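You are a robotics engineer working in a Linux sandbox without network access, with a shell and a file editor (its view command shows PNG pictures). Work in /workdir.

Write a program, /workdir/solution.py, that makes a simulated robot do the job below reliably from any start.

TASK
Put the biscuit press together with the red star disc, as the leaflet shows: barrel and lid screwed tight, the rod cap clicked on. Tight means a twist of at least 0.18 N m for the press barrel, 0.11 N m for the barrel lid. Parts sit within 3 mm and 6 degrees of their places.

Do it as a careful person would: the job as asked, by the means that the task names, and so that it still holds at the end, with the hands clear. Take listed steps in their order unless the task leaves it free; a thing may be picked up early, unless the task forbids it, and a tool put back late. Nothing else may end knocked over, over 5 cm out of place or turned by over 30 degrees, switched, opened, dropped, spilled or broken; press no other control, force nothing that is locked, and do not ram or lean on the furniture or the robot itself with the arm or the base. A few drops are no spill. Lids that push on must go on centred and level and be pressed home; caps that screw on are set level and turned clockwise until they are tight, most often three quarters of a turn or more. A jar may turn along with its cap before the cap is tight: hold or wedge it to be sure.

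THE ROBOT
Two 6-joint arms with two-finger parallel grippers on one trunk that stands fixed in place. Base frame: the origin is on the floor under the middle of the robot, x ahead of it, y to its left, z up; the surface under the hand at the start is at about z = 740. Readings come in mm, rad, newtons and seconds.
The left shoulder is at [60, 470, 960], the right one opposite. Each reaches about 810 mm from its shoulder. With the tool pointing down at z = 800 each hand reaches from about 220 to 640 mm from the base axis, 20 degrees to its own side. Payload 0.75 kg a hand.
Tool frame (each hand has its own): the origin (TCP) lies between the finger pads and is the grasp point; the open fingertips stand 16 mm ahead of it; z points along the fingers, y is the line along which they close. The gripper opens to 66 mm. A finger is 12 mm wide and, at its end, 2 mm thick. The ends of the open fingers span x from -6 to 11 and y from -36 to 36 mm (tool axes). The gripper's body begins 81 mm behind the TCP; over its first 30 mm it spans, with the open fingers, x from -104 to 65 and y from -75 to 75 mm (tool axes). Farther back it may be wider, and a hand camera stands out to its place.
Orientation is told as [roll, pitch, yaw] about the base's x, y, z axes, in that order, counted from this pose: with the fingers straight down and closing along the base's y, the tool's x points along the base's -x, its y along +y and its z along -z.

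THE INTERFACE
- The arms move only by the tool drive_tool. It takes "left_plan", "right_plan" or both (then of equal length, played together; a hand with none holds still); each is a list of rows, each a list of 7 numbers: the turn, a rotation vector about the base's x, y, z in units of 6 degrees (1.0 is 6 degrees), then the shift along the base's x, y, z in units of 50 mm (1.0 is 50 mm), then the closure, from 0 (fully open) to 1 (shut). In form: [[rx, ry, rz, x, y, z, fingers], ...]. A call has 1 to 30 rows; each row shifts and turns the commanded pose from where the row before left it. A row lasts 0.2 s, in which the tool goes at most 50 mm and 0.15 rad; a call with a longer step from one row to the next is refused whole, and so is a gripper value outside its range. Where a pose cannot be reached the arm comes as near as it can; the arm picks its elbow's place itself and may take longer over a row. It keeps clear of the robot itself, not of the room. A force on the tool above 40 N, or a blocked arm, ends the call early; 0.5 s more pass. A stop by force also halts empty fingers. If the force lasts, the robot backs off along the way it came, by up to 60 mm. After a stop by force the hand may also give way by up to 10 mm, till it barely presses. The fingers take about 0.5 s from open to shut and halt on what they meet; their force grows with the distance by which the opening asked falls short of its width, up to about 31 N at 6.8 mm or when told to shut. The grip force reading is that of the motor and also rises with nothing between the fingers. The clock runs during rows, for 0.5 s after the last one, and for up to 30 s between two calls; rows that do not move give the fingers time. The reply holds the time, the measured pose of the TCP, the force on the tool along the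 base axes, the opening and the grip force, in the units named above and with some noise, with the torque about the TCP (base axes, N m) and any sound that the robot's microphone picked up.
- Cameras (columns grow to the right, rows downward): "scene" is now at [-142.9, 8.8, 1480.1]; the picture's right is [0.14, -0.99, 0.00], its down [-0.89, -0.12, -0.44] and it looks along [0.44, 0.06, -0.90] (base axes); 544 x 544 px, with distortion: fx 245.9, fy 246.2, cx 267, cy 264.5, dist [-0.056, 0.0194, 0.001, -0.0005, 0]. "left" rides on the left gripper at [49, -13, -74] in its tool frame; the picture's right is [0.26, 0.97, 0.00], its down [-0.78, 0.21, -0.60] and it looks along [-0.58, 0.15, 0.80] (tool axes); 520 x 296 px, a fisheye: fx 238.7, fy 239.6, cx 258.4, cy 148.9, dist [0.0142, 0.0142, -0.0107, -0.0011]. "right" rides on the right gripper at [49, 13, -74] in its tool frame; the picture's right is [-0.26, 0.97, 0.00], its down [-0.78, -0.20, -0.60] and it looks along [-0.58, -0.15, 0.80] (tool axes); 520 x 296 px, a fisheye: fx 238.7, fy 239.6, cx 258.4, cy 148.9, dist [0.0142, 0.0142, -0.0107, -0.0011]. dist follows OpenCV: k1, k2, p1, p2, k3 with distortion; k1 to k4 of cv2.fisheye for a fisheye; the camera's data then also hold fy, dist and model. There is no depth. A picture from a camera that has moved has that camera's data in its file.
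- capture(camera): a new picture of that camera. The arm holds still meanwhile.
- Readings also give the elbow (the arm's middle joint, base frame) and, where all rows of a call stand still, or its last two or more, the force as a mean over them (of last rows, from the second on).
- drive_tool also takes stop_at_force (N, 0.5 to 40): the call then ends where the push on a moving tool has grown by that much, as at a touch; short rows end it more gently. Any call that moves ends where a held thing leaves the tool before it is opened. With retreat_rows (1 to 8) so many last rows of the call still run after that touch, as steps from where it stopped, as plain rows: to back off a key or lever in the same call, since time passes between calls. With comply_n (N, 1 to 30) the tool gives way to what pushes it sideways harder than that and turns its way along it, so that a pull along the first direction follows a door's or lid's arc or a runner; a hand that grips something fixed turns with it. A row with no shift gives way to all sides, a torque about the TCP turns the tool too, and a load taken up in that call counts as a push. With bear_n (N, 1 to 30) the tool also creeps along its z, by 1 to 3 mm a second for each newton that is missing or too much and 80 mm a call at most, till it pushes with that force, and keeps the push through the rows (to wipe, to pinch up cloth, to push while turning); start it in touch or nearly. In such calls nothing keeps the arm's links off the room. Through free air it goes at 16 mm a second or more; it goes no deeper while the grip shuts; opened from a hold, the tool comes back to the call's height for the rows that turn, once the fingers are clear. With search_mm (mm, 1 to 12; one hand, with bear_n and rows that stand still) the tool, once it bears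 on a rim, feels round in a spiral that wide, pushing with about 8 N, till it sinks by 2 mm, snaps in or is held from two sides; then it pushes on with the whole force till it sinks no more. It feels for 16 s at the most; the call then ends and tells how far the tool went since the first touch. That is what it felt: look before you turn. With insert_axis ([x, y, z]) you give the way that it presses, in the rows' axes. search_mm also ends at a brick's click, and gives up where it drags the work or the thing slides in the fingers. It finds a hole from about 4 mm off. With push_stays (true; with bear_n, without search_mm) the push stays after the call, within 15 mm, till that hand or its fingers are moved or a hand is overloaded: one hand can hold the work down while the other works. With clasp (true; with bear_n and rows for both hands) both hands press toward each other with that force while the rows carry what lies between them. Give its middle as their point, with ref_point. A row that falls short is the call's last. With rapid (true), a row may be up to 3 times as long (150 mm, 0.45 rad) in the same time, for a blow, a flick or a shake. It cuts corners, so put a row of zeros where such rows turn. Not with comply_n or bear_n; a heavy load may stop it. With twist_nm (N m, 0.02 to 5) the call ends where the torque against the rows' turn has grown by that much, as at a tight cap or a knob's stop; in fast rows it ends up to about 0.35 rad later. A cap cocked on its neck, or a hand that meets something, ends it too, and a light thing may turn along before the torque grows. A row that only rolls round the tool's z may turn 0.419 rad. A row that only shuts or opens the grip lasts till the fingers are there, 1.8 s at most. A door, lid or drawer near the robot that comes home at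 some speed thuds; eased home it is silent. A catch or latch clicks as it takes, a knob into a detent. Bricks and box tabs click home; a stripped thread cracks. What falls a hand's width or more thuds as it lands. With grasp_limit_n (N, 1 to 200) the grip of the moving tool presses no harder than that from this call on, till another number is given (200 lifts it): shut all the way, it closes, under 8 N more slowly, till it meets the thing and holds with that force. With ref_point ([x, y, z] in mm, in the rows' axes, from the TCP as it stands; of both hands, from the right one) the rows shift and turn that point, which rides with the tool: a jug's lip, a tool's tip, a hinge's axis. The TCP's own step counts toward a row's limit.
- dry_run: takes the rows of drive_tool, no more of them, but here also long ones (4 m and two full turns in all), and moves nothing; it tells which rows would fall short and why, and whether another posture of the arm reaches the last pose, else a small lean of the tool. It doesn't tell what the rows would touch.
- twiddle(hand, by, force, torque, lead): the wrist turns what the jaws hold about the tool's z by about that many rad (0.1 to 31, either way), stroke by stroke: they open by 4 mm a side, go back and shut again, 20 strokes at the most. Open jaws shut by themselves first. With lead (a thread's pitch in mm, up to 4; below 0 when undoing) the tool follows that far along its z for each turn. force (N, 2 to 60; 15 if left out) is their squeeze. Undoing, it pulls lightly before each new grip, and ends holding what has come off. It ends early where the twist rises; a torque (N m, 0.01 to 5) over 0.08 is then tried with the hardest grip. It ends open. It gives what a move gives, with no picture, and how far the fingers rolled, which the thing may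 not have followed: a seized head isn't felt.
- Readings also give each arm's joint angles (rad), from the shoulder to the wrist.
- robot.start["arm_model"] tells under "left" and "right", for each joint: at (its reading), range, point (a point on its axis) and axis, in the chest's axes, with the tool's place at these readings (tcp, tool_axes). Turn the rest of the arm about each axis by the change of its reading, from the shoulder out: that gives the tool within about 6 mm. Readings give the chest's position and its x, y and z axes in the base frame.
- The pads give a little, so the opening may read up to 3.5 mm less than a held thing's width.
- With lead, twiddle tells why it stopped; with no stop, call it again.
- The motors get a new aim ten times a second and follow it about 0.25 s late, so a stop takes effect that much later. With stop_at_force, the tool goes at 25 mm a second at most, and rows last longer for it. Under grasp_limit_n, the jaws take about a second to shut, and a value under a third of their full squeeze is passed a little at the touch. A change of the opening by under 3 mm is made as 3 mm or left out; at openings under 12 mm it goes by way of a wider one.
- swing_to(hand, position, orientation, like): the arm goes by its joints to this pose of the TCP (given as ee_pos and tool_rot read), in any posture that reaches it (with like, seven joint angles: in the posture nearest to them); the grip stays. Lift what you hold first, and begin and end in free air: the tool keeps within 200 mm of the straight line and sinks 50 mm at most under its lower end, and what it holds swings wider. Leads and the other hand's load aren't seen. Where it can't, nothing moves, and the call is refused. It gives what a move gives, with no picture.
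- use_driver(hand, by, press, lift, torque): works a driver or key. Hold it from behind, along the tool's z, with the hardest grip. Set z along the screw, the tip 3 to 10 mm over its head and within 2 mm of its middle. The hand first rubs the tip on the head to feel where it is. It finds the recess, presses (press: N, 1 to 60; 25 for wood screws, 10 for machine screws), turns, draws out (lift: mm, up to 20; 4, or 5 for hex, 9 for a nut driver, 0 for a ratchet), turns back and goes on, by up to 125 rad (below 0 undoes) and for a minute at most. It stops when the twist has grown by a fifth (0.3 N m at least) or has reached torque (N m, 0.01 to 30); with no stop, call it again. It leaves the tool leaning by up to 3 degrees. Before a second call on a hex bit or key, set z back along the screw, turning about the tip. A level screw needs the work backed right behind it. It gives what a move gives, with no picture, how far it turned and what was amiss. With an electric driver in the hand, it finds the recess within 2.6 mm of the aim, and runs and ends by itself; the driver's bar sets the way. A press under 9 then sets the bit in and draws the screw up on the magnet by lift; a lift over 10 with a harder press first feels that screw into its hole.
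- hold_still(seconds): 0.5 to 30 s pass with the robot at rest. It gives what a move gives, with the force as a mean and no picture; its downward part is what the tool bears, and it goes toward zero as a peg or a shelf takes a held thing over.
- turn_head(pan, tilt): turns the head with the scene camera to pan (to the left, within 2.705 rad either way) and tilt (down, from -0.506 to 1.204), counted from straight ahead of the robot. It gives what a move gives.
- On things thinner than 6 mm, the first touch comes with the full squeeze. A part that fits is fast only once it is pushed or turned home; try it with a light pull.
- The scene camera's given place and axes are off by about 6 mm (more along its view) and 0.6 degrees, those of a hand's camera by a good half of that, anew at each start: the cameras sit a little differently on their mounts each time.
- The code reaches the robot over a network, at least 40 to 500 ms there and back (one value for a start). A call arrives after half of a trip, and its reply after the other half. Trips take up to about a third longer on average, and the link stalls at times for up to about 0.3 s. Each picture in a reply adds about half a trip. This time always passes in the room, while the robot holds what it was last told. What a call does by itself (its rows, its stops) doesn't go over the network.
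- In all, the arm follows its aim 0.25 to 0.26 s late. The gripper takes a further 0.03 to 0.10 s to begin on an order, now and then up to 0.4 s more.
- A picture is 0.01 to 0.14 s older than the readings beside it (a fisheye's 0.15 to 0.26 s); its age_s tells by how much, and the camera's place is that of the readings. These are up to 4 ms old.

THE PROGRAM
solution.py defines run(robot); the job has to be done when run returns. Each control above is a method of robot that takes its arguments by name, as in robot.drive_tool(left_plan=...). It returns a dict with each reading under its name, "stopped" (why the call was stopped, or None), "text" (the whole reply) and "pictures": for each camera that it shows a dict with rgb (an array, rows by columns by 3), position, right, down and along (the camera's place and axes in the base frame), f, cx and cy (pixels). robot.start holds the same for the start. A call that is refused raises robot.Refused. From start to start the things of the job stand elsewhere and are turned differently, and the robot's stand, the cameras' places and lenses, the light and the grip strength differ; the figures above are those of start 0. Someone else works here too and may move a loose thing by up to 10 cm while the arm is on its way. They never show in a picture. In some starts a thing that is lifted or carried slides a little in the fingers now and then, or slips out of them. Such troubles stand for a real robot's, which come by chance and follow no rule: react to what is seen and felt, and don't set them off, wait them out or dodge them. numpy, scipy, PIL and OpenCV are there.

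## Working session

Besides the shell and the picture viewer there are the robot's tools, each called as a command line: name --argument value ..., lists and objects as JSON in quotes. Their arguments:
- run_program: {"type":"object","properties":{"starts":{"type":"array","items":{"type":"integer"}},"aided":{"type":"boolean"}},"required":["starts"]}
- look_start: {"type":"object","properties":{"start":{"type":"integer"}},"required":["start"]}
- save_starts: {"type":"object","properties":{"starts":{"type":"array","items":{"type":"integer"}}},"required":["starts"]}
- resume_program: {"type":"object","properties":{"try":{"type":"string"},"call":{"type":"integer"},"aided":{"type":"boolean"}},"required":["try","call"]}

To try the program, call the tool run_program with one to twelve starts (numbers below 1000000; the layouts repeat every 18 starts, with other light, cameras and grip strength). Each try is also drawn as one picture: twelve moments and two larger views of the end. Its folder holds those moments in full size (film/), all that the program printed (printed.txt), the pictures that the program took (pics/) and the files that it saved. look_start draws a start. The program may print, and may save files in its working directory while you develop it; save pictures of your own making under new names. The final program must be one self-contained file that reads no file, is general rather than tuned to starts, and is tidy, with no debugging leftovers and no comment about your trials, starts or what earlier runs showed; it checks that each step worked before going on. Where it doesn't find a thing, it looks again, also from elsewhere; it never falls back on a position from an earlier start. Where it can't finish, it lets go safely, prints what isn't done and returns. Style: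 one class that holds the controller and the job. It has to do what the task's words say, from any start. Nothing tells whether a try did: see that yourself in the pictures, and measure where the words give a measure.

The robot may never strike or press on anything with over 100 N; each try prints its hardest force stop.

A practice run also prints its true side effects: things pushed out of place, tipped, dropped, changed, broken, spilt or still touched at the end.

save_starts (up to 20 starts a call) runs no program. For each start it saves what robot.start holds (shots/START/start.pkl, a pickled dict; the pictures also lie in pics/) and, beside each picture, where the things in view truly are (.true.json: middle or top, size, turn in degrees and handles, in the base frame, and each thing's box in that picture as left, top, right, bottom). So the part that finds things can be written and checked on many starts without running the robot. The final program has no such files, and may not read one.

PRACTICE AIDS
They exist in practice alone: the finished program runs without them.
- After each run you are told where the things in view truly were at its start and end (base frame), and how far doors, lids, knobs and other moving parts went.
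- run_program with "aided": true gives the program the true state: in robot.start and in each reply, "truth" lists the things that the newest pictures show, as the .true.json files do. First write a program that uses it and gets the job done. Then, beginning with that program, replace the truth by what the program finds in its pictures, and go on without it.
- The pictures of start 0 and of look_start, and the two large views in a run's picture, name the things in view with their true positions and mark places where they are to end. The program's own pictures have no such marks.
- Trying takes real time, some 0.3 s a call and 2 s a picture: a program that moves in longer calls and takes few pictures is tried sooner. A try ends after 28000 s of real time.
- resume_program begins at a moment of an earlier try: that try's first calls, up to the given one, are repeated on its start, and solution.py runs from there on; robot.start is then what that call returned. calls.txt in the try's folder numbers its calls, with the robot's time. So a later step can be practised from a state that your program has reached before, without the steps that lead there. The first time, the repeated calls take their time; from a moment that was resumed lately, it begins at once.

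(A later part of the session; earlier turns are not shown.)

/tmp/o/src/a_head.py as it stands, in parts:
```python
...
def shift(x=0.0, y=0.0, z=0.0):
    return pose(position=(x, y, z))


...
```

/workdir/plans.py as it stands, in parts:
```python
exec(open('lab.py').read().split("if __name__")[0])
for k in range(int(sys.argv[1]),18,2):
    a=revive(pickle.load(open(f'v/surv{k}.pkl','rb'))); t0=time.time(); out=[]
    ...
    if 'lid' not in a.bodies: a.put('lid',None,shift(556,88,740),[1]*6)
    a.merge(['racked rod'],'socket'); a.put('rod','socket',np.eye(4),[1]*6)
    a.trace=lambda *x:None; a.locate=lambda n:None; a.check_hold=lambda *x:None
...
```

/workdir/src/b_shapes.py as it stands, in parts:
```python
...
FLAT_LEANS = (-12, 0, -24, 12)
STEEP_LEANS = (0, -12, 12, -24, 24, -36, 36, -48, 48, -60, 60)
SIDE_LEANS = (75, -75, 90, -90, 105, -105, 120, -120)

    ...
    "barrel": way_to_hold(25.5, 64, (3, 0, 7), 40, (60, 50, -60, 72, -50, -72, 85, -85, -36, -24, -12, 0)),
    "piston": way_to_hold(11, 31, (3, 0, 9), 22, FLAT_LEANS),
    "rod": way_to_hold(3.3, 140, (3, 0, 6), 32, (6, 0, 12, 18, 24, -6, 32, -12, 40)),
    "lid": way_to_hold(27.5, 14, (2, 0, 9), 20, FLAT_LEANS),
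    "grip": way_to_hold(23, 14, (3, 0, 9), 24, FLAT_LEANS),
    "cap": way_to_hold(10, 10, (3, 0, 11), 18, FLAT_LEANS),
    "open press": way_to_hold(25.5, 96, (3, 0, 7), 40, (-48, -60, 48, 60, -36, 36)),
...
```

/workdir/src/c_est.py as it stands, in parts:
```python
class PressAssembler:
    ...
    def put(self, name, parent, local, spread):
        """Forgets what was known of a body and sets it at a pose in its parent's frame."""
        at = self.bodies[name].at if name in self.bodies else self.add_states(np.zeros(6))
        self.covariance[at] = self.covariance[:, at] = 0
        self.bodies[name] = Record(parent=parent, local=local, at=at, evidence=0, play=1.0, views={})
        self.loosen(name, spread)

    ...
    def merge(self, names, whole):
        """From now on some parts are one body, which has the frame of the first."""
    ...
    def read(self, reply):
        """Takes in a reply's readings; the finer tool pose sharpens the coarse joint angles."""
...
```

```bash
cd /workdir && python3 - <<'E'
def sub(f,a,b,n=1):
    s=open(f).read(); assert s.count(a)>=1,(f,a); 
    if n==1: assert s.count(a)==1,(f,a,s.count(a))
    open(f,'w').write(s.replace(a,b))
B='src/b_shapes.py'
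sub(B,'''(3, 0, 9), 22, FLAT_LEANS)''','''(3, 0, 9), 22, FLAT_LEANS + SIDE_LEANS[:6])''')
sub(B,'''(3, 0, 11), 18, FLAT_LEANS)''','''(3, 0, 11), 18, FLAT_LEANS + (-62, 62) + SIDE_LEANS[:4])''')
sub(B,"SIDE_LEANS = (75, -75, 90, -90, 105, -105, 120, -120)","SIDE_LEANS = (-75, 75, -90, 90, -105, 105, -120, 120)")
sub(B,"(6, 0, 12, 18, 24, -6, 32, -12, 40)","(12, 6, 0, 18, 24, -6, 32, -12, 40)")
sub('plans.py',"    a.merge(","    if 'grip' not in a.bodies: a.put('grip',None,shift(467,-305,748),[1]*6)\n    a.merge(")
sub('plans.py',"for k in range(int(sys.argv[1]),18,2):","for k in map(int,sys.argv[1:]):")
E
grep -h 'plan rod\|plan piston' runs/018*/log.txt; (python3 plans.py 3 5 7 8 > d0.txt 2>&1 & python3 plans.py 9 11 13 15 17 > d1.txt 2>&1; wait); cat d0.txt d1.txt | sort -n
```

```text
#188 t426 plan piston left cost inf lean 0 w 42 [-0.5  1.6  0.2  1.5  2.2 -0.2]
#208 t437 plan piston left cost 0.3 lean -12 w 42 [-0.7  0.4  1.9 -0.   0.7 -0.3]
#249 t520 plan rod right cost 1.1 lean -24 w 26.6 [ 0.6 -0.1  2.1 -0.2  0.8  0.5]
#183 t390 plan piston left cost 0.3 lean -12 w 42 [-0.6  0.5  1.6  0.2  0.8 -0.4]
#223 t474 plan rod right cost 0.7 lean -12 w 26.6 [ 0.5  0.3  1.5 -0.   1.1  0.3]
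#189 t401 plan piston left cost 1.2 lean 24 w 42 [-0.7  0.6  1.4  0.   1.   2.4]
#251 t512 plan rod right cost 1.1 lean -12 w 26.6 [ 0.5  0.   1.9 -0.1  1.   0.6]
3 ring r 0.1 0|down [310.   0.] |disc l 0.4 0|barr l 0.6 60|pist l 0.1 -12|rod r 1.0 12|lid r 0.5 -12|grip r 0.4 -12|cap r 0.7 -12 18
5 ring l 0.6 -12|down [310.   0.] |disc l 0.9 0|barr l 0.8 60|pist l 0.2 -12|rod r 1.0 12|lid r 0.4 -12|grip r 0.4 -12|cap r 0.6 -12 17
7 ring l 0.1 0|down [310.   0.] |disc l 0.4 0|barr l 1.7 -75 h90|down [440. 442.] |barr l 0.7 50|pist l 0.2 -12|rod r 1.0 12|lid r 0.3 -12|grip r 0.3 -12|cap r 0.6 -12 67
8 ring l 0.1 0|down [310.   0.] |disc l 0.3 0|barr l 0.5 60|pist l 0.4 -12|rod r 1.0 12|lid l 0.7 -12|grip r 0.6 -12|cap r 5.7 90 16
9 disc l 0.4 0|barr l 0.7 60|pist l 2.4 -75|rod r 1.9 24|lid r 0.5 -12|grip r 0.8 -12|cap r 1.2 -12 12
11 ring l 0.1 0|down [310.   0.] |disc l 0.4 0|barr l 0.5 60|pist l 0.4 -12|rod r 1.0 12|lid r 0.4 -12|grip r 0.5 -12|cap r 3.1 -62 17
13 ring r 0.2 0|down [310.   0.] |disc l 0.5 0|barr l 0.4 60|pist l 0.1 -12|rod r 1.0 12|lid r 0.5 -12|grip r 0.5 -12|cap r 4.7 -90 17
15 ring l 0.6 -12|down [310.   0.] |disc l 0.3 0|barr l 0.5 60|pist l 0.2 -12|rod r 1.0 12|lid r 0.4 -12|grip r 0.7 -12|cap r 0.6 -12 18
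17 ring l 0.1 0|down [310.   0.] |disc l 0.4 0|barr l 0.5 60|pist l 0.1 -12|rod r 1.0 12|lid r 0.4 -12|grip r 0.4 -12|cap r 0.6 -12 17
```

```bash
cd /workdir && ls && cat mk.sh && cat e7.py && wc -l src/*.py && cat src/a_head.py src/b_shapes.py
```

```text
__pycache__
base.py
calls.py
cam11.pkl
crops.py
d0.txt
d1.txt
dbg.py
dbg2.py
det.py
det.sh
dv.py
e1.py
e2.py
e3.py
e4.py
e5.py
e6.py
e7.py
events.py
fing.py
fing2.py
fit0.py
ims0.pkl
ims1.pkl
kin2.py
lab.pkl
lab.py
lab2.py
lg.sh
mk.sh
mont.py
obs11.pkl
off.py
old
pics
plans.py
replay.py
runs
sc.py
shots
show.py
solution.py
src
start0
stiff.py
t1.py
t2.py
t3.py
t4.py
t5.py
t6.py
t7.py
t8.py
t9.py
tab.py
trims.py
trims2.py
trims3.py
v
vis0.py
zoom.py
#!/bin/bash
# mk.sh experiment.py  -> solution.py with the dev tail
cd /workdir; cat src/[a-l]_*.py src/x_dev.py $1 > solution.py; python3 -m py_compile solution.py


def run(robot):
    a = Dev(robot)
    try:
        a.assemble()
    except Exception:
        note(traceback.format_exc()); print('CRASH')
    a.done()
   156 src/a_head.py
   349 src/b_shapes.py
   326 src/c_est.py
   262 src/c_find.py
   154 src/d_motion.py
   135 src/e_plan.py
   365 src/f_job.py
   139 src/g_steps.py
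   138 src/x_dev.py
  2024 total
"""Assembles the biscuit press with two soft-jointed arms and their hand cameras."""
from itertools import chain
from types import SimpleNamespace as Record

import cv2
import numpy as np
from scipy.spatial import ConvexHull
from scipy.spatial.transform import Rotation

HANDS = ("left", "right")
OTHER = {"left": "right", "right": "left"}
UP = np.array([0.0, 0.0, 1.0])
DEG = np.pi / 180
TABLE_Z = 740.0
BOARD_Z = 748.0
OPEN = 66.0
HOVER = 2.5  # how high a part is lined up over a mouth
STROKE = 2.6  # how far the wrist rolls either way
PLATE_X, PLATE_Z = 175.0, 846.0  # the front edge of the plate that carries the arms

# Arm geometry (mm, rad). Joints: waist, shoulder, elbow, forearm roll, wrist pitch, wrist roll.
UPPER_ARM, FOREARM, HAND_LENGTH, UPPER_ARM_RISE = 305.84, 300.0, 199.74, 1.3748
JOINT_LOW = np.array([-3.054, -1.815, 0.035, -3.054, -1.832, -3.054])
JOINT_HIGH = np.array([3.054, 1.221, 3.106, 3.054, 2.199, 3.054])
ZERO_ERROR = np.array([0.9, 0.9, 1.1, 2.5, 2.5, 2.5]) * DEG
JOINT_DRIFT = np.array([0.08, 0.2, 0.2, 0.3, 0.3, 0.2]) * DEG
SAG = np.array([0.0, -0.015, -0.008, 0.0, 0.001, 0.0])
STIFFNESS = np.array([100.0, 170.0, 230.0, 30.0, 60.0, 15.0])  # N m / rad
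TOOL_DOWN = np.diag([-1.0, 1.0, -1.0])
END_TO_TOOL = np.array([[0.0, 0.0, 1.0], [0.0, 1.0, 0.0], [-1.0, 0.0, 0.0]])

LEAST_SCORE, GOOD_SCORE = 0.28, 0.4  # the share of a model's edge points that find an edge
MANY_POINTS = 80  # a fit with fewer edge points can't show that a part has moved
LEAST_EVIDENCE, GOOD_EVIDENCE, SURE_EVIDENCE = 0.3, 0.42, 0.5
ATTEMPTS = 8


def unit(v):
    v = np.asarray(v, float)
    return v / (np.linalg.norm(v, axis=-1, keepdims=True) + 1e-12)


def turn(vector):
    return Rotation.from_rotvec(vector).as_matrix()


def turn_vector(matrix):
    return Rotation.from_matrix(matrix).as_rotvec()


def pose(rotation=np.eye(3), position=(0.0, 0.0, 0.0)):
    """Homogeneous transforms; both arguments may be stacks."""
    shape = np.broadcast_shapes(np.shape(rotation)[:-2], np.shape(position)[:-1])
    result = np.zeros(shape + (4, 4))
    result[..., :3, :3], result[..., :3, 3], result[..., 3, 3] = rotation, position, 1.0
    return result


def shift(x=0.0, y=0.0, z=0.0):
    return pose(position=(x, y, z))


def nudge(delta):
    """The transform of a small shift and turn, given as six numbers."""
    return pose(turn(delta[3:]), delta[:3])


def difference(a, b):
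    """The six numbers that nudge pose a onto pose b."""
    gap = inverse(a) @ b
    return np.r_[gap[:3, 3], turn_vector(gap[:3, :3])]


def with_noise(information, covariance):
    """The information that is left of a measurement once noise is added to it."""
    return np.linalg.solve(np.eye(len(covariance)) + information @ covariance, information)


def inverse(transform):
    back = np.swapaxes(transform[..., :3, :3], -1, -2)
    return pose(back, -(back @ transform[..., :3, 3:])[..., 0])


def carry(transform, points):
    return points @ np.swapaxes(transform[..., :3, :3], -1, -2) + transform[..., None, :3, 3]


def adjoint(transform):
    rotation = transform[:3, :3]
    lever = np.cross(transform[:3, 3], rotation.T).T
    return np.block([[rotation, lever], [np.zeros((3, 3)), rotation]])


def align(a, b):
    """The shortest rotation that takes direction a to direction b."""
    normal = np.cross(a, b)
    if np.linalg.norm(normal) < 1e-9:
        normal = np.cross(a, [0.6, 0.8, 0.0]) * 1e-9
    return turn(unit(normal * 1e9) * np.arctan2(np.linalg.norm(normal), np.dot(a, b)))


def angle(a, b):
    return np.arccos(np.clip((unit(a) * unit(b)).sum(-1), -1, 1))


def links(shoulder, q):
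    """Elbow, wrist, tool pose and forearm axes for a stack of joint vectors."""
    q = np.asarray(q)
    upper = Rotation.from_euler("ZY", np.stack([q[..., 0], q[..., 1] - UPPER_ARM_RISE], -1))
    fore = Rotation.from_euler("ZY", np.stack([q[..., 0], q[..., 1] + q[..., 2] - np.pi / 2], -1))
    end = (fore * Rotation.from_euler("XYX", q[..., 3:])).as_matrix()
    fore = fore.as_matrix()
    elbow = shoulder + UPPER_ARM * upper.as_matrix()[..., 0]
    wrist = elbow + FOREARM * fore[..., 0]
    return elbow, wrist, pose(end @ END_TO_TOOL, wrist + HAND_LENGTH * end[..., 0]), fore


def forward(shoulder, q):
    return links(shoulder, q)[2]


def joint_twists(shoulder, q):
    """6 x 6: the tool's twist about the base origin for a turn of each joint."""
    elbow, wrist, tool, fore = links(shoulder, q)
    pitch = turn(fore[:, 0] * q[3]) @ fore[:, 1]
    axes = np.array([UP, fore[:, 1], fore[:, 1], fore[:, 0], pitch, tool[:3, 2]])
    points = np.array([shoulder, shoulder, elbow, wrist, wrist, wrist])
    return np.vstack([np.cross(points, axes).T, axes.T])


def solve_arm(shoulder, tool):
    """Both wrist postures (..., 2, 6) for a stack of tool poses; the elbow is up."""
    arm = tool[..., :3, 3] - HAND_LENGTH * tool[..., :3, 2] - shoulder
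    span = np.clip(np.linalg.norm(arm, axis=-1), 20, UPPER_ARM + FOREARM - 0.01)
    rise = np.arctan2(arm[..., 2], np.hypot(arm[..., 0], arm[..., 1]))
    upper = rise + np.arccos((span**2 + UPPER_ARM**2 - FOREARM**2) / (2 * span * UPPER_ARM))
    lower = rise - np.arccos((span**2 + FOREARM**2 - UPPER_ARM**2) / (2 * span * FOREARM))
    waist = np.arctan2(arm[..., 1], arm[..., 0])
    fore = Rotation.from_euler("ZY", np.stack([waist, -lower], -1).reshape(-1, 2)).as_matrix()
    fore = fore.reshape(waist.shape + (3, 3))
    m = np.swapaxes(fore, -1, -2) @ tool[..., :3, :3] @ END_TO_TOOL.T
    big = [waist, UPPER_ARM_RISE - upper, np.pi / 2 - UPPER_ARM_RISE + upper - lower]
    postures = [big + [np.arctan2(s * m[..., 1, 0], -s * m[..., 2, 0]),
                       s * np.arccos(np.clip(m[..., 0, 0], -1, 1)),
                       np.arctan2(s * m[..., 0, 1], s * m[..., 0, 2])] for s in (1, -1)]
    return np.stack([np.stack(p, -1) for p in postures], -2)


def dead_band(shoulder, q):
    """How far each joint's aim must lead it before friction lets it move."""
    elbow, wrist, tool, _ = links(shoulder, q)
    masses = 0.6 * elbow + 0.75 * wrist + 0.7 * (tool[..., :3, 3] - 110 * tool[..., :3, 2])
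    load = 9.81e-3 * np.linalg.norm((masses - 2.05 * shoulder)[..., :2], axis=-1)
    band = np.zeros(np.shape(q)) + [1.9, 4.5, 6.3, 1.8, 2.6, 1.0]
    band[..., 1] += 2.1 * load
    return band * 1e-3


# The hand in its own frame. A finger's y counts from half the opening.
FINGER = np.array([(-1.3, 0, 16.5), (8.4, 0, 16.5), (-1.3, 2, 16.5), (8.4, 2, 16.5),
                   (-28, 7, -58), (27, 7, -58), (-28, 29, -58), (27, 33, -56),
                   (-25, 7, -74), (25, 7, -74), (-25, 28, -74), (25, 28, -74)], float)
FINGER_EDGES = np.array([[(8.14, 1.93, 17.5), (16.81, 19.76, -25)],
                         [(-1.17, 0.15, 15), (-21.67, 5.79, -42)]])
HAND_BOXES = np.array([[(-25, -76, -105), (25, 76, -72)], [(25, -24, -90), (66, 24, -68)],
                       [(-118, -24, -152), (-25, 24, -95)], [(-42, -42, -245), (42, 42, -105)]], float)
CAMERA_MOUNTS = {
    hand: pose(Rotation.from_matrix(np.array([[-0.2558 * s, 0.9667, 0.0], [-0.7758, -0.2052 * s, -0.5967],
                                              [-0.5768, -0.1527 * s, 0.8025]]).T).as_matrix(),
               (48.56, 12.85 * s, -74.0))
    for hand, s in zip(HANDS, (-1, 1))}

# All parts are turned shapes: (radius, height, whether the corner shows as an edge), anticlockwise.
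FOOT = [(0, 0, 0), (42, 0, 1), (42, 2.5, 1), (27.5, 16.5, 1), (27.5, 40, 1), (24.5, 40, 1), (24.5, 30, 0),
        (23.2, 30, 0), (23.2, 82.6, 1), (25.5, 82.6, 1), (25.5, 109.8, 1), (23.2, 109.8, 1)]
PROFILES = {name: np.array(corners, float) for name, corners in {
    "ring": [(19, 0, 0), (42, 0, 1), (42, 2.5, 1), (27.5, 16.5, 1), (27.5, 40, 1), (24.5, 40, 1),
             (24.5, 18.2, 1), (19, 15.7, 1)],
    "disc": [(0, 0, 0), (22.9, 0.5, 1), (22.7, 7.8, 1), (0, 8, 0)],
    "barrel": [(20.7, 0, 1), (23.2, 0, 1), (23.2, 54.6, 1), (25.5, 54.6, 1), (25.5, 81.8, 1),
               (23.2, 81.8, 1), (23.2, 100, 1), (20.7, 100, 1)],
    "piston": [(0, 0, 0), (20, 0, 1), (20, 13, 1), (11, 13, 1), (11, 38, 1), (7.7, 38, 1), (5, 35.4, 1),
               (5, 10, 0), (0, 10, 0)],
    "rod": [(0, 0, 0), (5, 0, 1), (5, 125.5, 1), (3.3, 125.5, 1), (3.3, 159, 1), (0, 159, 0)],
    "socket": [(5.5, 0, 0), (11, 0, 1), (11, 30, 1), (5.5, 30, 0)],
    "racked rod": [(0, 0, 0), (11, 0, 1), (11, 30, 1), (5, 30, 0), (5, 125.5, 1), (3.3, 125.5, 1), (3.3, 159, 1),
                   (0, 159, 0)],
    "lid": [(24.5, 0, 1), (27.5, 0, 1), (27.5, 20, 1), (5.4, 20, 1), (5.4, 16, 0), (24.5, 16, 0)],
    "grip": [(3.6, 0, 1), (19, 0, 1), (23, 4, 1), (23, 20, 1), (19, 24, 1), (3.6, 24, 1)],
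    "cap": [(3.6, 0, 0), (10, 0, 1), (10, 15, 1), (9, 16, 1), (0, 16, 0), (0, 10, 0), (3.6, 10, 0)],
    "open press": FOOT + [(23.2, 128, 1), (20.7, 128, 1), (20.7, 28, 0), (0, 28, 0)],
    "closed press": FOOT + [(23.2, 116, 0), (27.5, 116, 1), (27.5, 136, 1), (5.4, 136, 1), (5.4, 28, 0), (0, 28, 0)],
    "plunger": [(0, 0, 0), (5, 0, 1), (5, 126, 0), (19, 126, 1), (23, 130, 1), (23, 146, 1), (19, 150, 1),
                (3.3, 150, 1), (3.3, 159, 1), (0, 159, 0)],
}.items()}
PROFILES["blue disc"] = PROFILES["yellow disc"] = PROFILES["disc"]
RADIUS = {name: profile[:, 0].max() for name, profile in PROFILES.items()}
HEIGHT = {name: profile[:, 1].max() for name, profile in PROFILES.items()}


def box_corners(box):
    return np.array([(x, y, z) for x in box[:, 0] for y in box[:, 1] for z in box[:, 2]])


def hand_pieces(width):
    """The corners of the convex pieces of a hand, the two fingers first."""
    finger = FINGER + (0, width / 2, 0)
    return [finger, finger * (1, -1, 1)] + [box_corners(box) for box in HAND_BOXES]


def outline(profile, eye, spacing):
    """Points, tangents and outward normals along a part's rims and contours as seen from eye."""
    corners = profile[:, :2]
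    sides = np.roll(corners, -1, axis=0) - corners
    facing = unit(sides[:, ::-1] * (1, -1))
    rows = []
    for i, (r, z, shows) in enumerate(profile):
        if shows:
            around = np.linspace(0, 2 * np.pi, max(12, int(2 * np.pi * r / spacing)), endpoint=False)
            normal = unit(facing[i] + facing[i - 1])
            rows += [(a, r, z, 0, 0, 1, *normal) for a in around]
        if sides[i, 1] > 1 and r > 0:
            cosine = (r - facing[i, 1] / facing[i, 0] * (eye[2] - z)) / (np.hypot(*eye[:2]) + 1e-6)
            if abs(cosine) < 1:
                count = max(1, int(sides[i, 1] / spacing))
                along = corners[i] + sides[i] * ((np.arange(count) + 0.5) / count)[:, None]
                for a in np.arctan2(eye[1], eye[0]) + np.arccos(cosine) * np.array([-1, 1]):
                    rows += [(a, *point, *unit(sides[i]), 0, *facing[i]) for point in along]
    a, r, z, dr, dz, da, nr, nz = np.array(rows).T[..., None]
    out, side = np.hstack([np.cos(a), np.sin(a), 0 * a]), np.hstack([-np.sin(a), np.cos(a), 0 * a])
    return r * out + z * UP, dr * out + dz * UP + da * side, nr * out + nz * UP


def behind_part(profile, points, eye):
    """Which points (in the part's frame) the part hides from eye."""
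    ray = (eye - points)[:, None]
    corners = profile[:, :2]
    sides = np.roll(corners, -1, axis=0) - corners
    climb = np.where(np.abs(ray[..., 2]) < 1e-3, 1e-3, ray[..., 2])
    first, rate = (corners[:, 1] - points[:, 2:]) / climb, sides[:, 1] / climb
    start = points[:, None, :2] + first[..., None] * ray[..., :2]
    step = rate[..., None] * ray[..., :2]
    a = (step**2).sum(-1) - sides[:, 0]**2 + 1e-12
    b = (start * step).sum(-1) - corners[:, 0] * sides[:, 0]
    square = b * b - a * ((start**2).sum(-1) - corners[:, 0]**2)
    along = (np.sqrt(np.abs(square)) * np.array([-1, 1])[:, None, None] - b) / a
    distance = first + along * rate
    return ((square > 0) & (along > 0) & (along < 1) & (distance > 0) & (distance < 1)).any((0, 2))


def behind_piece(corners, points, eye, margin):
    """Which points a convex piece, grown by margin, hides from eye."""
    planes = ConvexHull(corners).equations
    height = points @ planes[:, :3].T + planes[:, 3] - margin
    rate = (eye - points) @ planes[:, :3].T + 1e-12
    enter = np.where(rate < 0, -height / rate, 0).max(1, initial=0)
    return enter < np.where(rate > 0, -height / rate, 1).min(1, initial=1)


def project(picture, points):
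    """Pixels of points given in the camera's frame."""
    x, y, z = np.moveaxis(points, -1, 0)
    k = picture.dist
    if picture.model == "fisheye":
        r = np.hypot(x, y) + 1e-9
        off = np.arctan2(r, z)
        scale = off * np.polyval([*k[::-1], 1], off * off) / r
        u, v = x * scale, y * scale
    else:
        x, y = x / z, y / z
        r2 = x * x + y * y
        scale = np.polyval([k[4], k[1], k[0], 1], r2)
        u = x * scale + 2 * k[2] * x * y + k[3] * (r2 + 2 * x * x)
        v = y * scale + k[2] * (r2 + 2 * y * y) + 2 * k[3] * x * y
    return np.stack([u * picture.f + picture.cx, v * picture.fy + picture.cy], -1)


def sample(image, pixels, border=cv2.BORDER_REPLICATE):
    pixels = pixels.astype(np.float32)
    return cv2.remap(image, pixels[..., 0], pixels[..., 1], cv2.INTER_CUBIC, borderMode=border)


def in_picture(picture, pixels):
    size = np.array(picture.rgb.shape[1::-1])
    inside = ((pixels > 3) & (pixels < size - 4)).all(-1)
    return inside & (np.linalg.norm(pixels - (picture.cx, picture.cy), axis=-1) < 255)


def find_edges(image):
    """A smoothed copy of an image, its thinned edges, and coarse and fine edge maps for 12 directions."""
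    smooth = cv2.GaussianBlur(image.astype(np.float32), (0, 0), 0.7)
    toned = 20 * np.sqrt(smooth + 8)
    dx, dy = cv2.Sobel(toned, -1, 1, 0) / 8, cv2.Sobel(toned, -1, 0, 1) / 8
    xx, xy, yy = (dx * dx).sum(2), (dx * dy).sum(2), (dy * dy).sum(2)
    way = 0.5 * np.arctan2(2 * xy, xx - yy)
    power = 0.5 * (xx + yy + np.hypot(xx - yy, 2 * xy))
    rows, columns = np.indices(power.shape, dtype=np.float32)
    edges = power / (power + 49)
    for side in (-1, 1):
        edges *= power >= cv2.remap(power, columns + side * np.cos(way), rows + side * np.sin(way), 1)
    layers = [edges * np.exp(-(np.sin(way - k * np.pi / 12) / 0.28)**2 / 2) for k in range(12)]
    maps = [np.array([np.minimum(cv2.GaussianBlur(layer, (0, 0), width) * 2.5 * width, 1) for layer in layers])
            for width in (2.2, 1.0)]
    return {"smooth": smooth, "edges": edges, "maps": maps}


def develop(shot):
    """A picture with its given pose and its edges."""
    axes = Rotation.from_matrix(np.array([shot["right"], shot["down"], shot["along"]]).T)
    return Record(**shot, **find_edges(shot["rgb"]), given=pose(axes.as_matrix(), shot["position"]),
                  red=None, classes=None)


def red_only(picture):
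    """The picture as seen through a filter that leaves only the edges of red things."""
    if picture.red is None:
        redness = np.maximum(picture.rgb @ np.array([[0.7], [-1.4], [0.7]]) + 60, 50)
        picture.red = Record(**{**vars(picture), **find_edges(np.repeat(redness, 3, axis=2))})
    return picture.red


def edge_candidates(picture, pixels, normals, reach):
    """Offsets and weights of the colour steps found along each normal."""
    steps = np.arange(-reach - 1, reach + 1.01, 0.25)
    line = pixels[:, None] + normals[:, None] * steps[:, None]
    across = normals[:, None, ::-1] * (1, -1)
    colours = sum(sample(picture.smooth, line + side * across) for side in (-1, 0, 1)) / 3
    slope = np.linalg.norm(colours[:, 4:] - colours[:, :-4], axis=2)
    before, here, after = slope[:, :-2], slope[:, 1:-1], slope[:, 2:]
    peak = (here > before) & (here >= after)
    offsets = steps[3:-3] + 0.125 * peak * (before - after) / np.minimum(before + after - 2 * here, -1e-6)
    return offsets, peak * here**2 / (here**2 + 12**2)


def skin(profile, spacing=7.0):
    """Points all over a part's surface."""
    corners = profile[:, :2]
    rings = np.vstack([np.linspace(a, b, int(np.linalg.norm(b - a) / spacing) + 1, endpoint=False)
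                       for a, b in zip(corners, np.roll(corners, -1, axis=0))])
    return np.array([(r * np.cos(a), r * np.sin(a), z) for r, z in rings
                     for a in np.linspace(0, 2 * np.pi, int(2 * np.pi * r / spacing) + 1, endpoint=False)])


def circle(radius, height):
    around = np.arange(12) * np.pi / 6
    return np.stack([radius * np.cos(around), radius * np.sin(around), 0 * around + height], -1)


def drum(radius, low, high):
    return np.vstack([circle(radius, low), circle(radius, high)])


def grasp_pose(hold, spin, lean):
    """Tool poses in a part's frame for a way of holding it."""
    spin, lean = np.broadcast_arrays(spin, lean)
    rotation = turn(spin[..., None] * UP) @ TOOL_DOWN @ turn(lean[..., None] * (0, 1, 0))
    return pose(rotation, hold.height * UP) @ shift(*-hold.point)


def stray(name, size, play=1.0):
    """The covariance of an unnoticed move of a part; one without play can only slide sideways."""
    middle = adjoint(shift(z=HEIGHT[name] / 2))
    spread = size * np.array([1.5, 1.5, 1.5 * play, 2 * DEG * play, 2 * DEG * play, 1e-3])
    return middle @ np.diag(spread**2) @ middle.T


def ramp(values, zero, one):
    return np.clip((values - zero) / (one - zero), 0, 1)


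def table_colour(picture):
    """The colour of the table, which is the greenest large thing in the work area."""
    pixels = project(picture, carry(inverse(picture.given), GROUND[30:250:3, 35:-35:3].reshape(-1, 3)))
    colours = sample(picture.smooth, pixels[in_picture(picture, pixels)][None])[0]
    colours = colours[colours[:, 1] > 0.4 * np.percentile(colours[:, 1], 80)]
    order = np.argsort(colours[:, 1] / (colours[:, 0] + 1))
    return np.median(colours[order[int(0.7 * len(order)):int(0.9 * len(order))]], 0)


def colour_classes(picture, table):
    """How much each pixel looks like each colour, judged against the table's."""
    r, g, b = np.moveaxis(np.log((picture.smooth + 4) / (table + 4)), -1, 0)
    warm, cold = r - g, b - g
    grey = ramp(warm, 0.02, 0.07) * ramp(warm, 0.45, 0.28) * ramp(cold, -0.01, 0.05)
    yellow = ramp(cold + 0.8 * np.abs(warm), -0.06, -0.14) * ramp(g, -0.3, 0.0)
    dark = ramp(g, -0.8, -1.3)
    return {"table": ramp(np.hypot(warm, cold), 0.11, 0.06) * (1 - dark),
            "wood": ramp(warm, 0.03, 0.09) * ramp(cold, 0.0, -0.05) * (1 - dark),
            "metal": np.maximum(grey, dark), "white": grey * ramp(g, -0.3, 0.0), "hole": ramp(g, 0.25, -0.4),
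            "black": np.maximum(grey * ramp(g, 0.0, -0.15), dark), "yellow": yellow,
            "red": ramp(warm, 0.45, 0.7) * ramp(cold, -0.35, -0.15),
            "teal": ramp(warm, -0.15, -0.3) * ramp(cold, 0.45, 0.3),
            "blue": ramp(cold, 0.3, 0.5) * ramp(warm, 0.0, -0.1),
            "brown": ramp(warm, 0.25, 0.38) * ramp(cold, -0.12, -0.25) * ramp(g, 0.15, -0.1)}


def cover(picture, pieces):
    """The mask of the pixels that convex pieces cover; their corners are given in the camera's frame."""
    mask = np.zeros(picture.rgb.shape[:2], np.uint8)
    for corners in pieces:
        points = np.linspace(corners[:, None], corners[None], 5).reshape(-1, 3)
        pixels = project(picture, points[points[:, 2] > 1]).round().astype(np.int32)
        if len(pixels):
            cv2.fillConvexPoly(mask, cv2.convexHull(pixels), 1)
    return mask


def part_pieces(name, seen):
    corners = PROFILES[name][:, :2]
    return [carry(seen, np.vstack([circle(*a), circle(*b)])) for a, b in zip(corners, corners[1:]) if b[1] > a[1]]


def grown(mask, pixels):
    return cv2.dilate(mask, np.ones((2 * pixels + 1,) * 2, np.uint8))


def blur(plan, radius):
    return cv2.GaussianBlur(plan.astype(np.float32), (0, 0), radius / CELL)


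def spacing_from(point):
    """How far each cell of the ground is from a point, seen from above."""
    return np.linalg.norm((GROUND - point)[..., :2], axis=-1)


def resting_axes(tilts):
    """Directions that a part's axis may have, for tilts from the vertical in degrees."""
    return [np.array([np.sin(tilt) * np.cos(a), np.sin(tilt) * np.sin(a), np.cos(tilt)])
            for tilt in np.array(tilts) * DEG
            for a in np.linspace(0, 2 * np.pi, 1 + int(13 * np.sin(tilt)), endpoint=False)]


def resting_poses(name, spot):
    """The ways in which a part can be put down at a spot."""
    poses = [] if name == "rod" else [shift(*spot)]
    if name in ("barrel", "rod"):
        poses += [pose(align(UP, axis), spot + RADIUS[name] * UP) @ shift(z=-HEIGHT[name] / 2)
                  for axis in unit(circle(1, 0))]
    return poses


CELL = 2.0
GROUND = np.stack(np.broadcast_arrays(np.arange(200, 780, CELL)[:, None], np.arange(-520, 520, CELL), TABLE_Z), -1)
LEAFLET = np.array([(0, -210, 0), (0, 210, 0), (96.5, 210, 265), (96.5, -210, 265)])
SKINS = {name: skin(profile) for name, profile in PROFILES.items()}
SKINS["leaflet"] = np.vstack([np.linspace(np.linspace(*LEAFLET[:2], 43), np.linspace(*LEAFLET[:1:-1], 43), 29)
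                              .reshape(-1, 3) + (depth, 0, 0) for depth in (-2, 30, 70)])

# How each part is spotted: the colour, radius and extent of a patch on it, and the tilts to try.
MARKS = {name: Record(colour=colour, radius=radius, low=low, high=high, tilts=tilts)
         for name, (colour, radius, low, high, tilts) in {
             "disc": ("red", 22, 0, 8, (0,)),
             "blue disc": ("blue", 22, 0, 8, (0,)),
             "yellow disc": ("yellow", 22, 0, 8, (0,)),
             "barrel": ("teal", 19, 60, 77, (90, 0, 180)),
             "lid": ("teal", 26, 0, 20, (0, 18, 180)),
             "ring": ("metal", 30, 0, 36, (0,)),
             "piston": ("white", 16, 2, 22, (0, 22, 105, 180)),
             "racked rod": ("brown", 10, 0, 28, (0,)),
             "grip": ("wood", 21, 2, 24, (0, 26)),
             "cap": ("black", 9, 1, 15, (0, 28, 90)),
             "rod": ("metal", 4, 20, 120, (90, 0)),
             "open press": ("teal", 19, 88, 105, (0,)),
             "closed press": ("teal", 24, 116, 136, (0,)),
         }.items()}
AT_THE_START = list(MARKS)[:10]

SPINS = np.arange(0, 360, 15) * DEG
FLAT_LEANS = (-12, 0, -24, 12)
STEEP_LEANS = (0, -12, 12, -24, 24, -36, 36, -48, 48, -60, 60)
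SIDE_LEANS = (-75, 75, -90, 90, -105, 105, -120, 120)


def way_to_hold(radius, height, point, standoff, leans):
    """The pads meet a radius at a height on the part's axis, at a point of the tool; the best lean is first."""
    return Record(radius=radius, height=height, point=np.array(point, float), standoff=standoff, leans=leans)


HOLDS = {
    "ring": way_to_hold(27.5, 32, (3, 0, 6), 24, STEEP_LEANS),
    "disc": way_to_hold(23, 5.2, (3.5, 0, 14.5), 12, (0, -8, 8)),
    "barrel": way_to_hold(25.5, 64, (3, 0, 7), 40, (60, 50, -60, 72, -50, -72, 85, -85, -36, -24, -12, 0)),
    "piston": way_to_hold(11, 31, (3, 0, 9), 22, FLAT_LEANS + SIDE_LEANS[:6]),
    "rod": way_to_hold(3.3, 140, (3, 0, 6), 32, (12, 6, 0, 18, 24, -6, 32, -12, 40)),
    "lid": way_to_hold(27.5, 14, (2, 0, 9), 20, FLAT_LEANS),
    "grip": way_to_hold(23, 14, (3, 0, 9), 24, FLAT_LEANS),
    "cap": way_to_hold(10, 10, (3, 0, 11), 18, FLAT_LEANS + (-62, 62) + SIDE_LEANS[:4]),
    "open press": way_to_hold(25.5, 96, (3, 0, 7), 40, (-48, -60, 48, 60, -36, 36)),
    "closed press": way_to_hold(27.5, 126, (3, 0, 7), 40, (-48, -60, 48, 60, -36, 36)),
}
SCREWING_HOLDS = {"barrel": way_to_hold(23.2, 88, (1.5, 0, 15), 24, (0,)),
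                  "lid": way_to_hold(27.5, 10, (1.5, 0, 15), 22, (0,))}
FINGERTIPS = way_to_hold(10, 23, (3.5, 0, 16.5), 10, (0,))  # over the cap, to press on it
SPARE_HOLDS = {name: [way_to_hold(hold.radius, hold.height, hold.point, hold.standoff, STEEP_LEANS + SIDE_LEANS)]
               for name, hold in HOLDS.items()}
SPARE_HOLDS["barrel"] += [way_to_hold(23.2, height, (3, 0, 7), 40, SIDE_LEANS[:6]) for height in (42, 28, 16, 90)]

# Heights of each part's underside over the ring's foot: where it comes onto the press, the lowest that the
# hand takes it, and the range in which it sits.
SEATS = {name: Record(entry=entry, end=end, low=low, high=high) for name, (entry, end, low, high) in {
    "disc": (40, 37, 15, 25), "barrel": (40, 35, 25, 38), "piston": (128, 106, 25, 120), "rod": (150, 41, 37, 45),
    "lid": (200, 124, 113, 127.5), "grip": (200, 167, 163, 171), "cap": (200, 191, 187, 196.5)}.items()}
SEARCH = [np.zeros(2)] * 2 + [np.sqrt(k) * np.array([np.cos(2.4 * k), np.sin(2.4 * k)]) for k in range(1, 8)]
SURVEY = ((300, 230, -6), (340, 230, 14), (300, 70, 0), (370, 340, 12), (380, 80, 20), (300, 340, -10),
          (270, 140, -18), (430, 220, 28))
```

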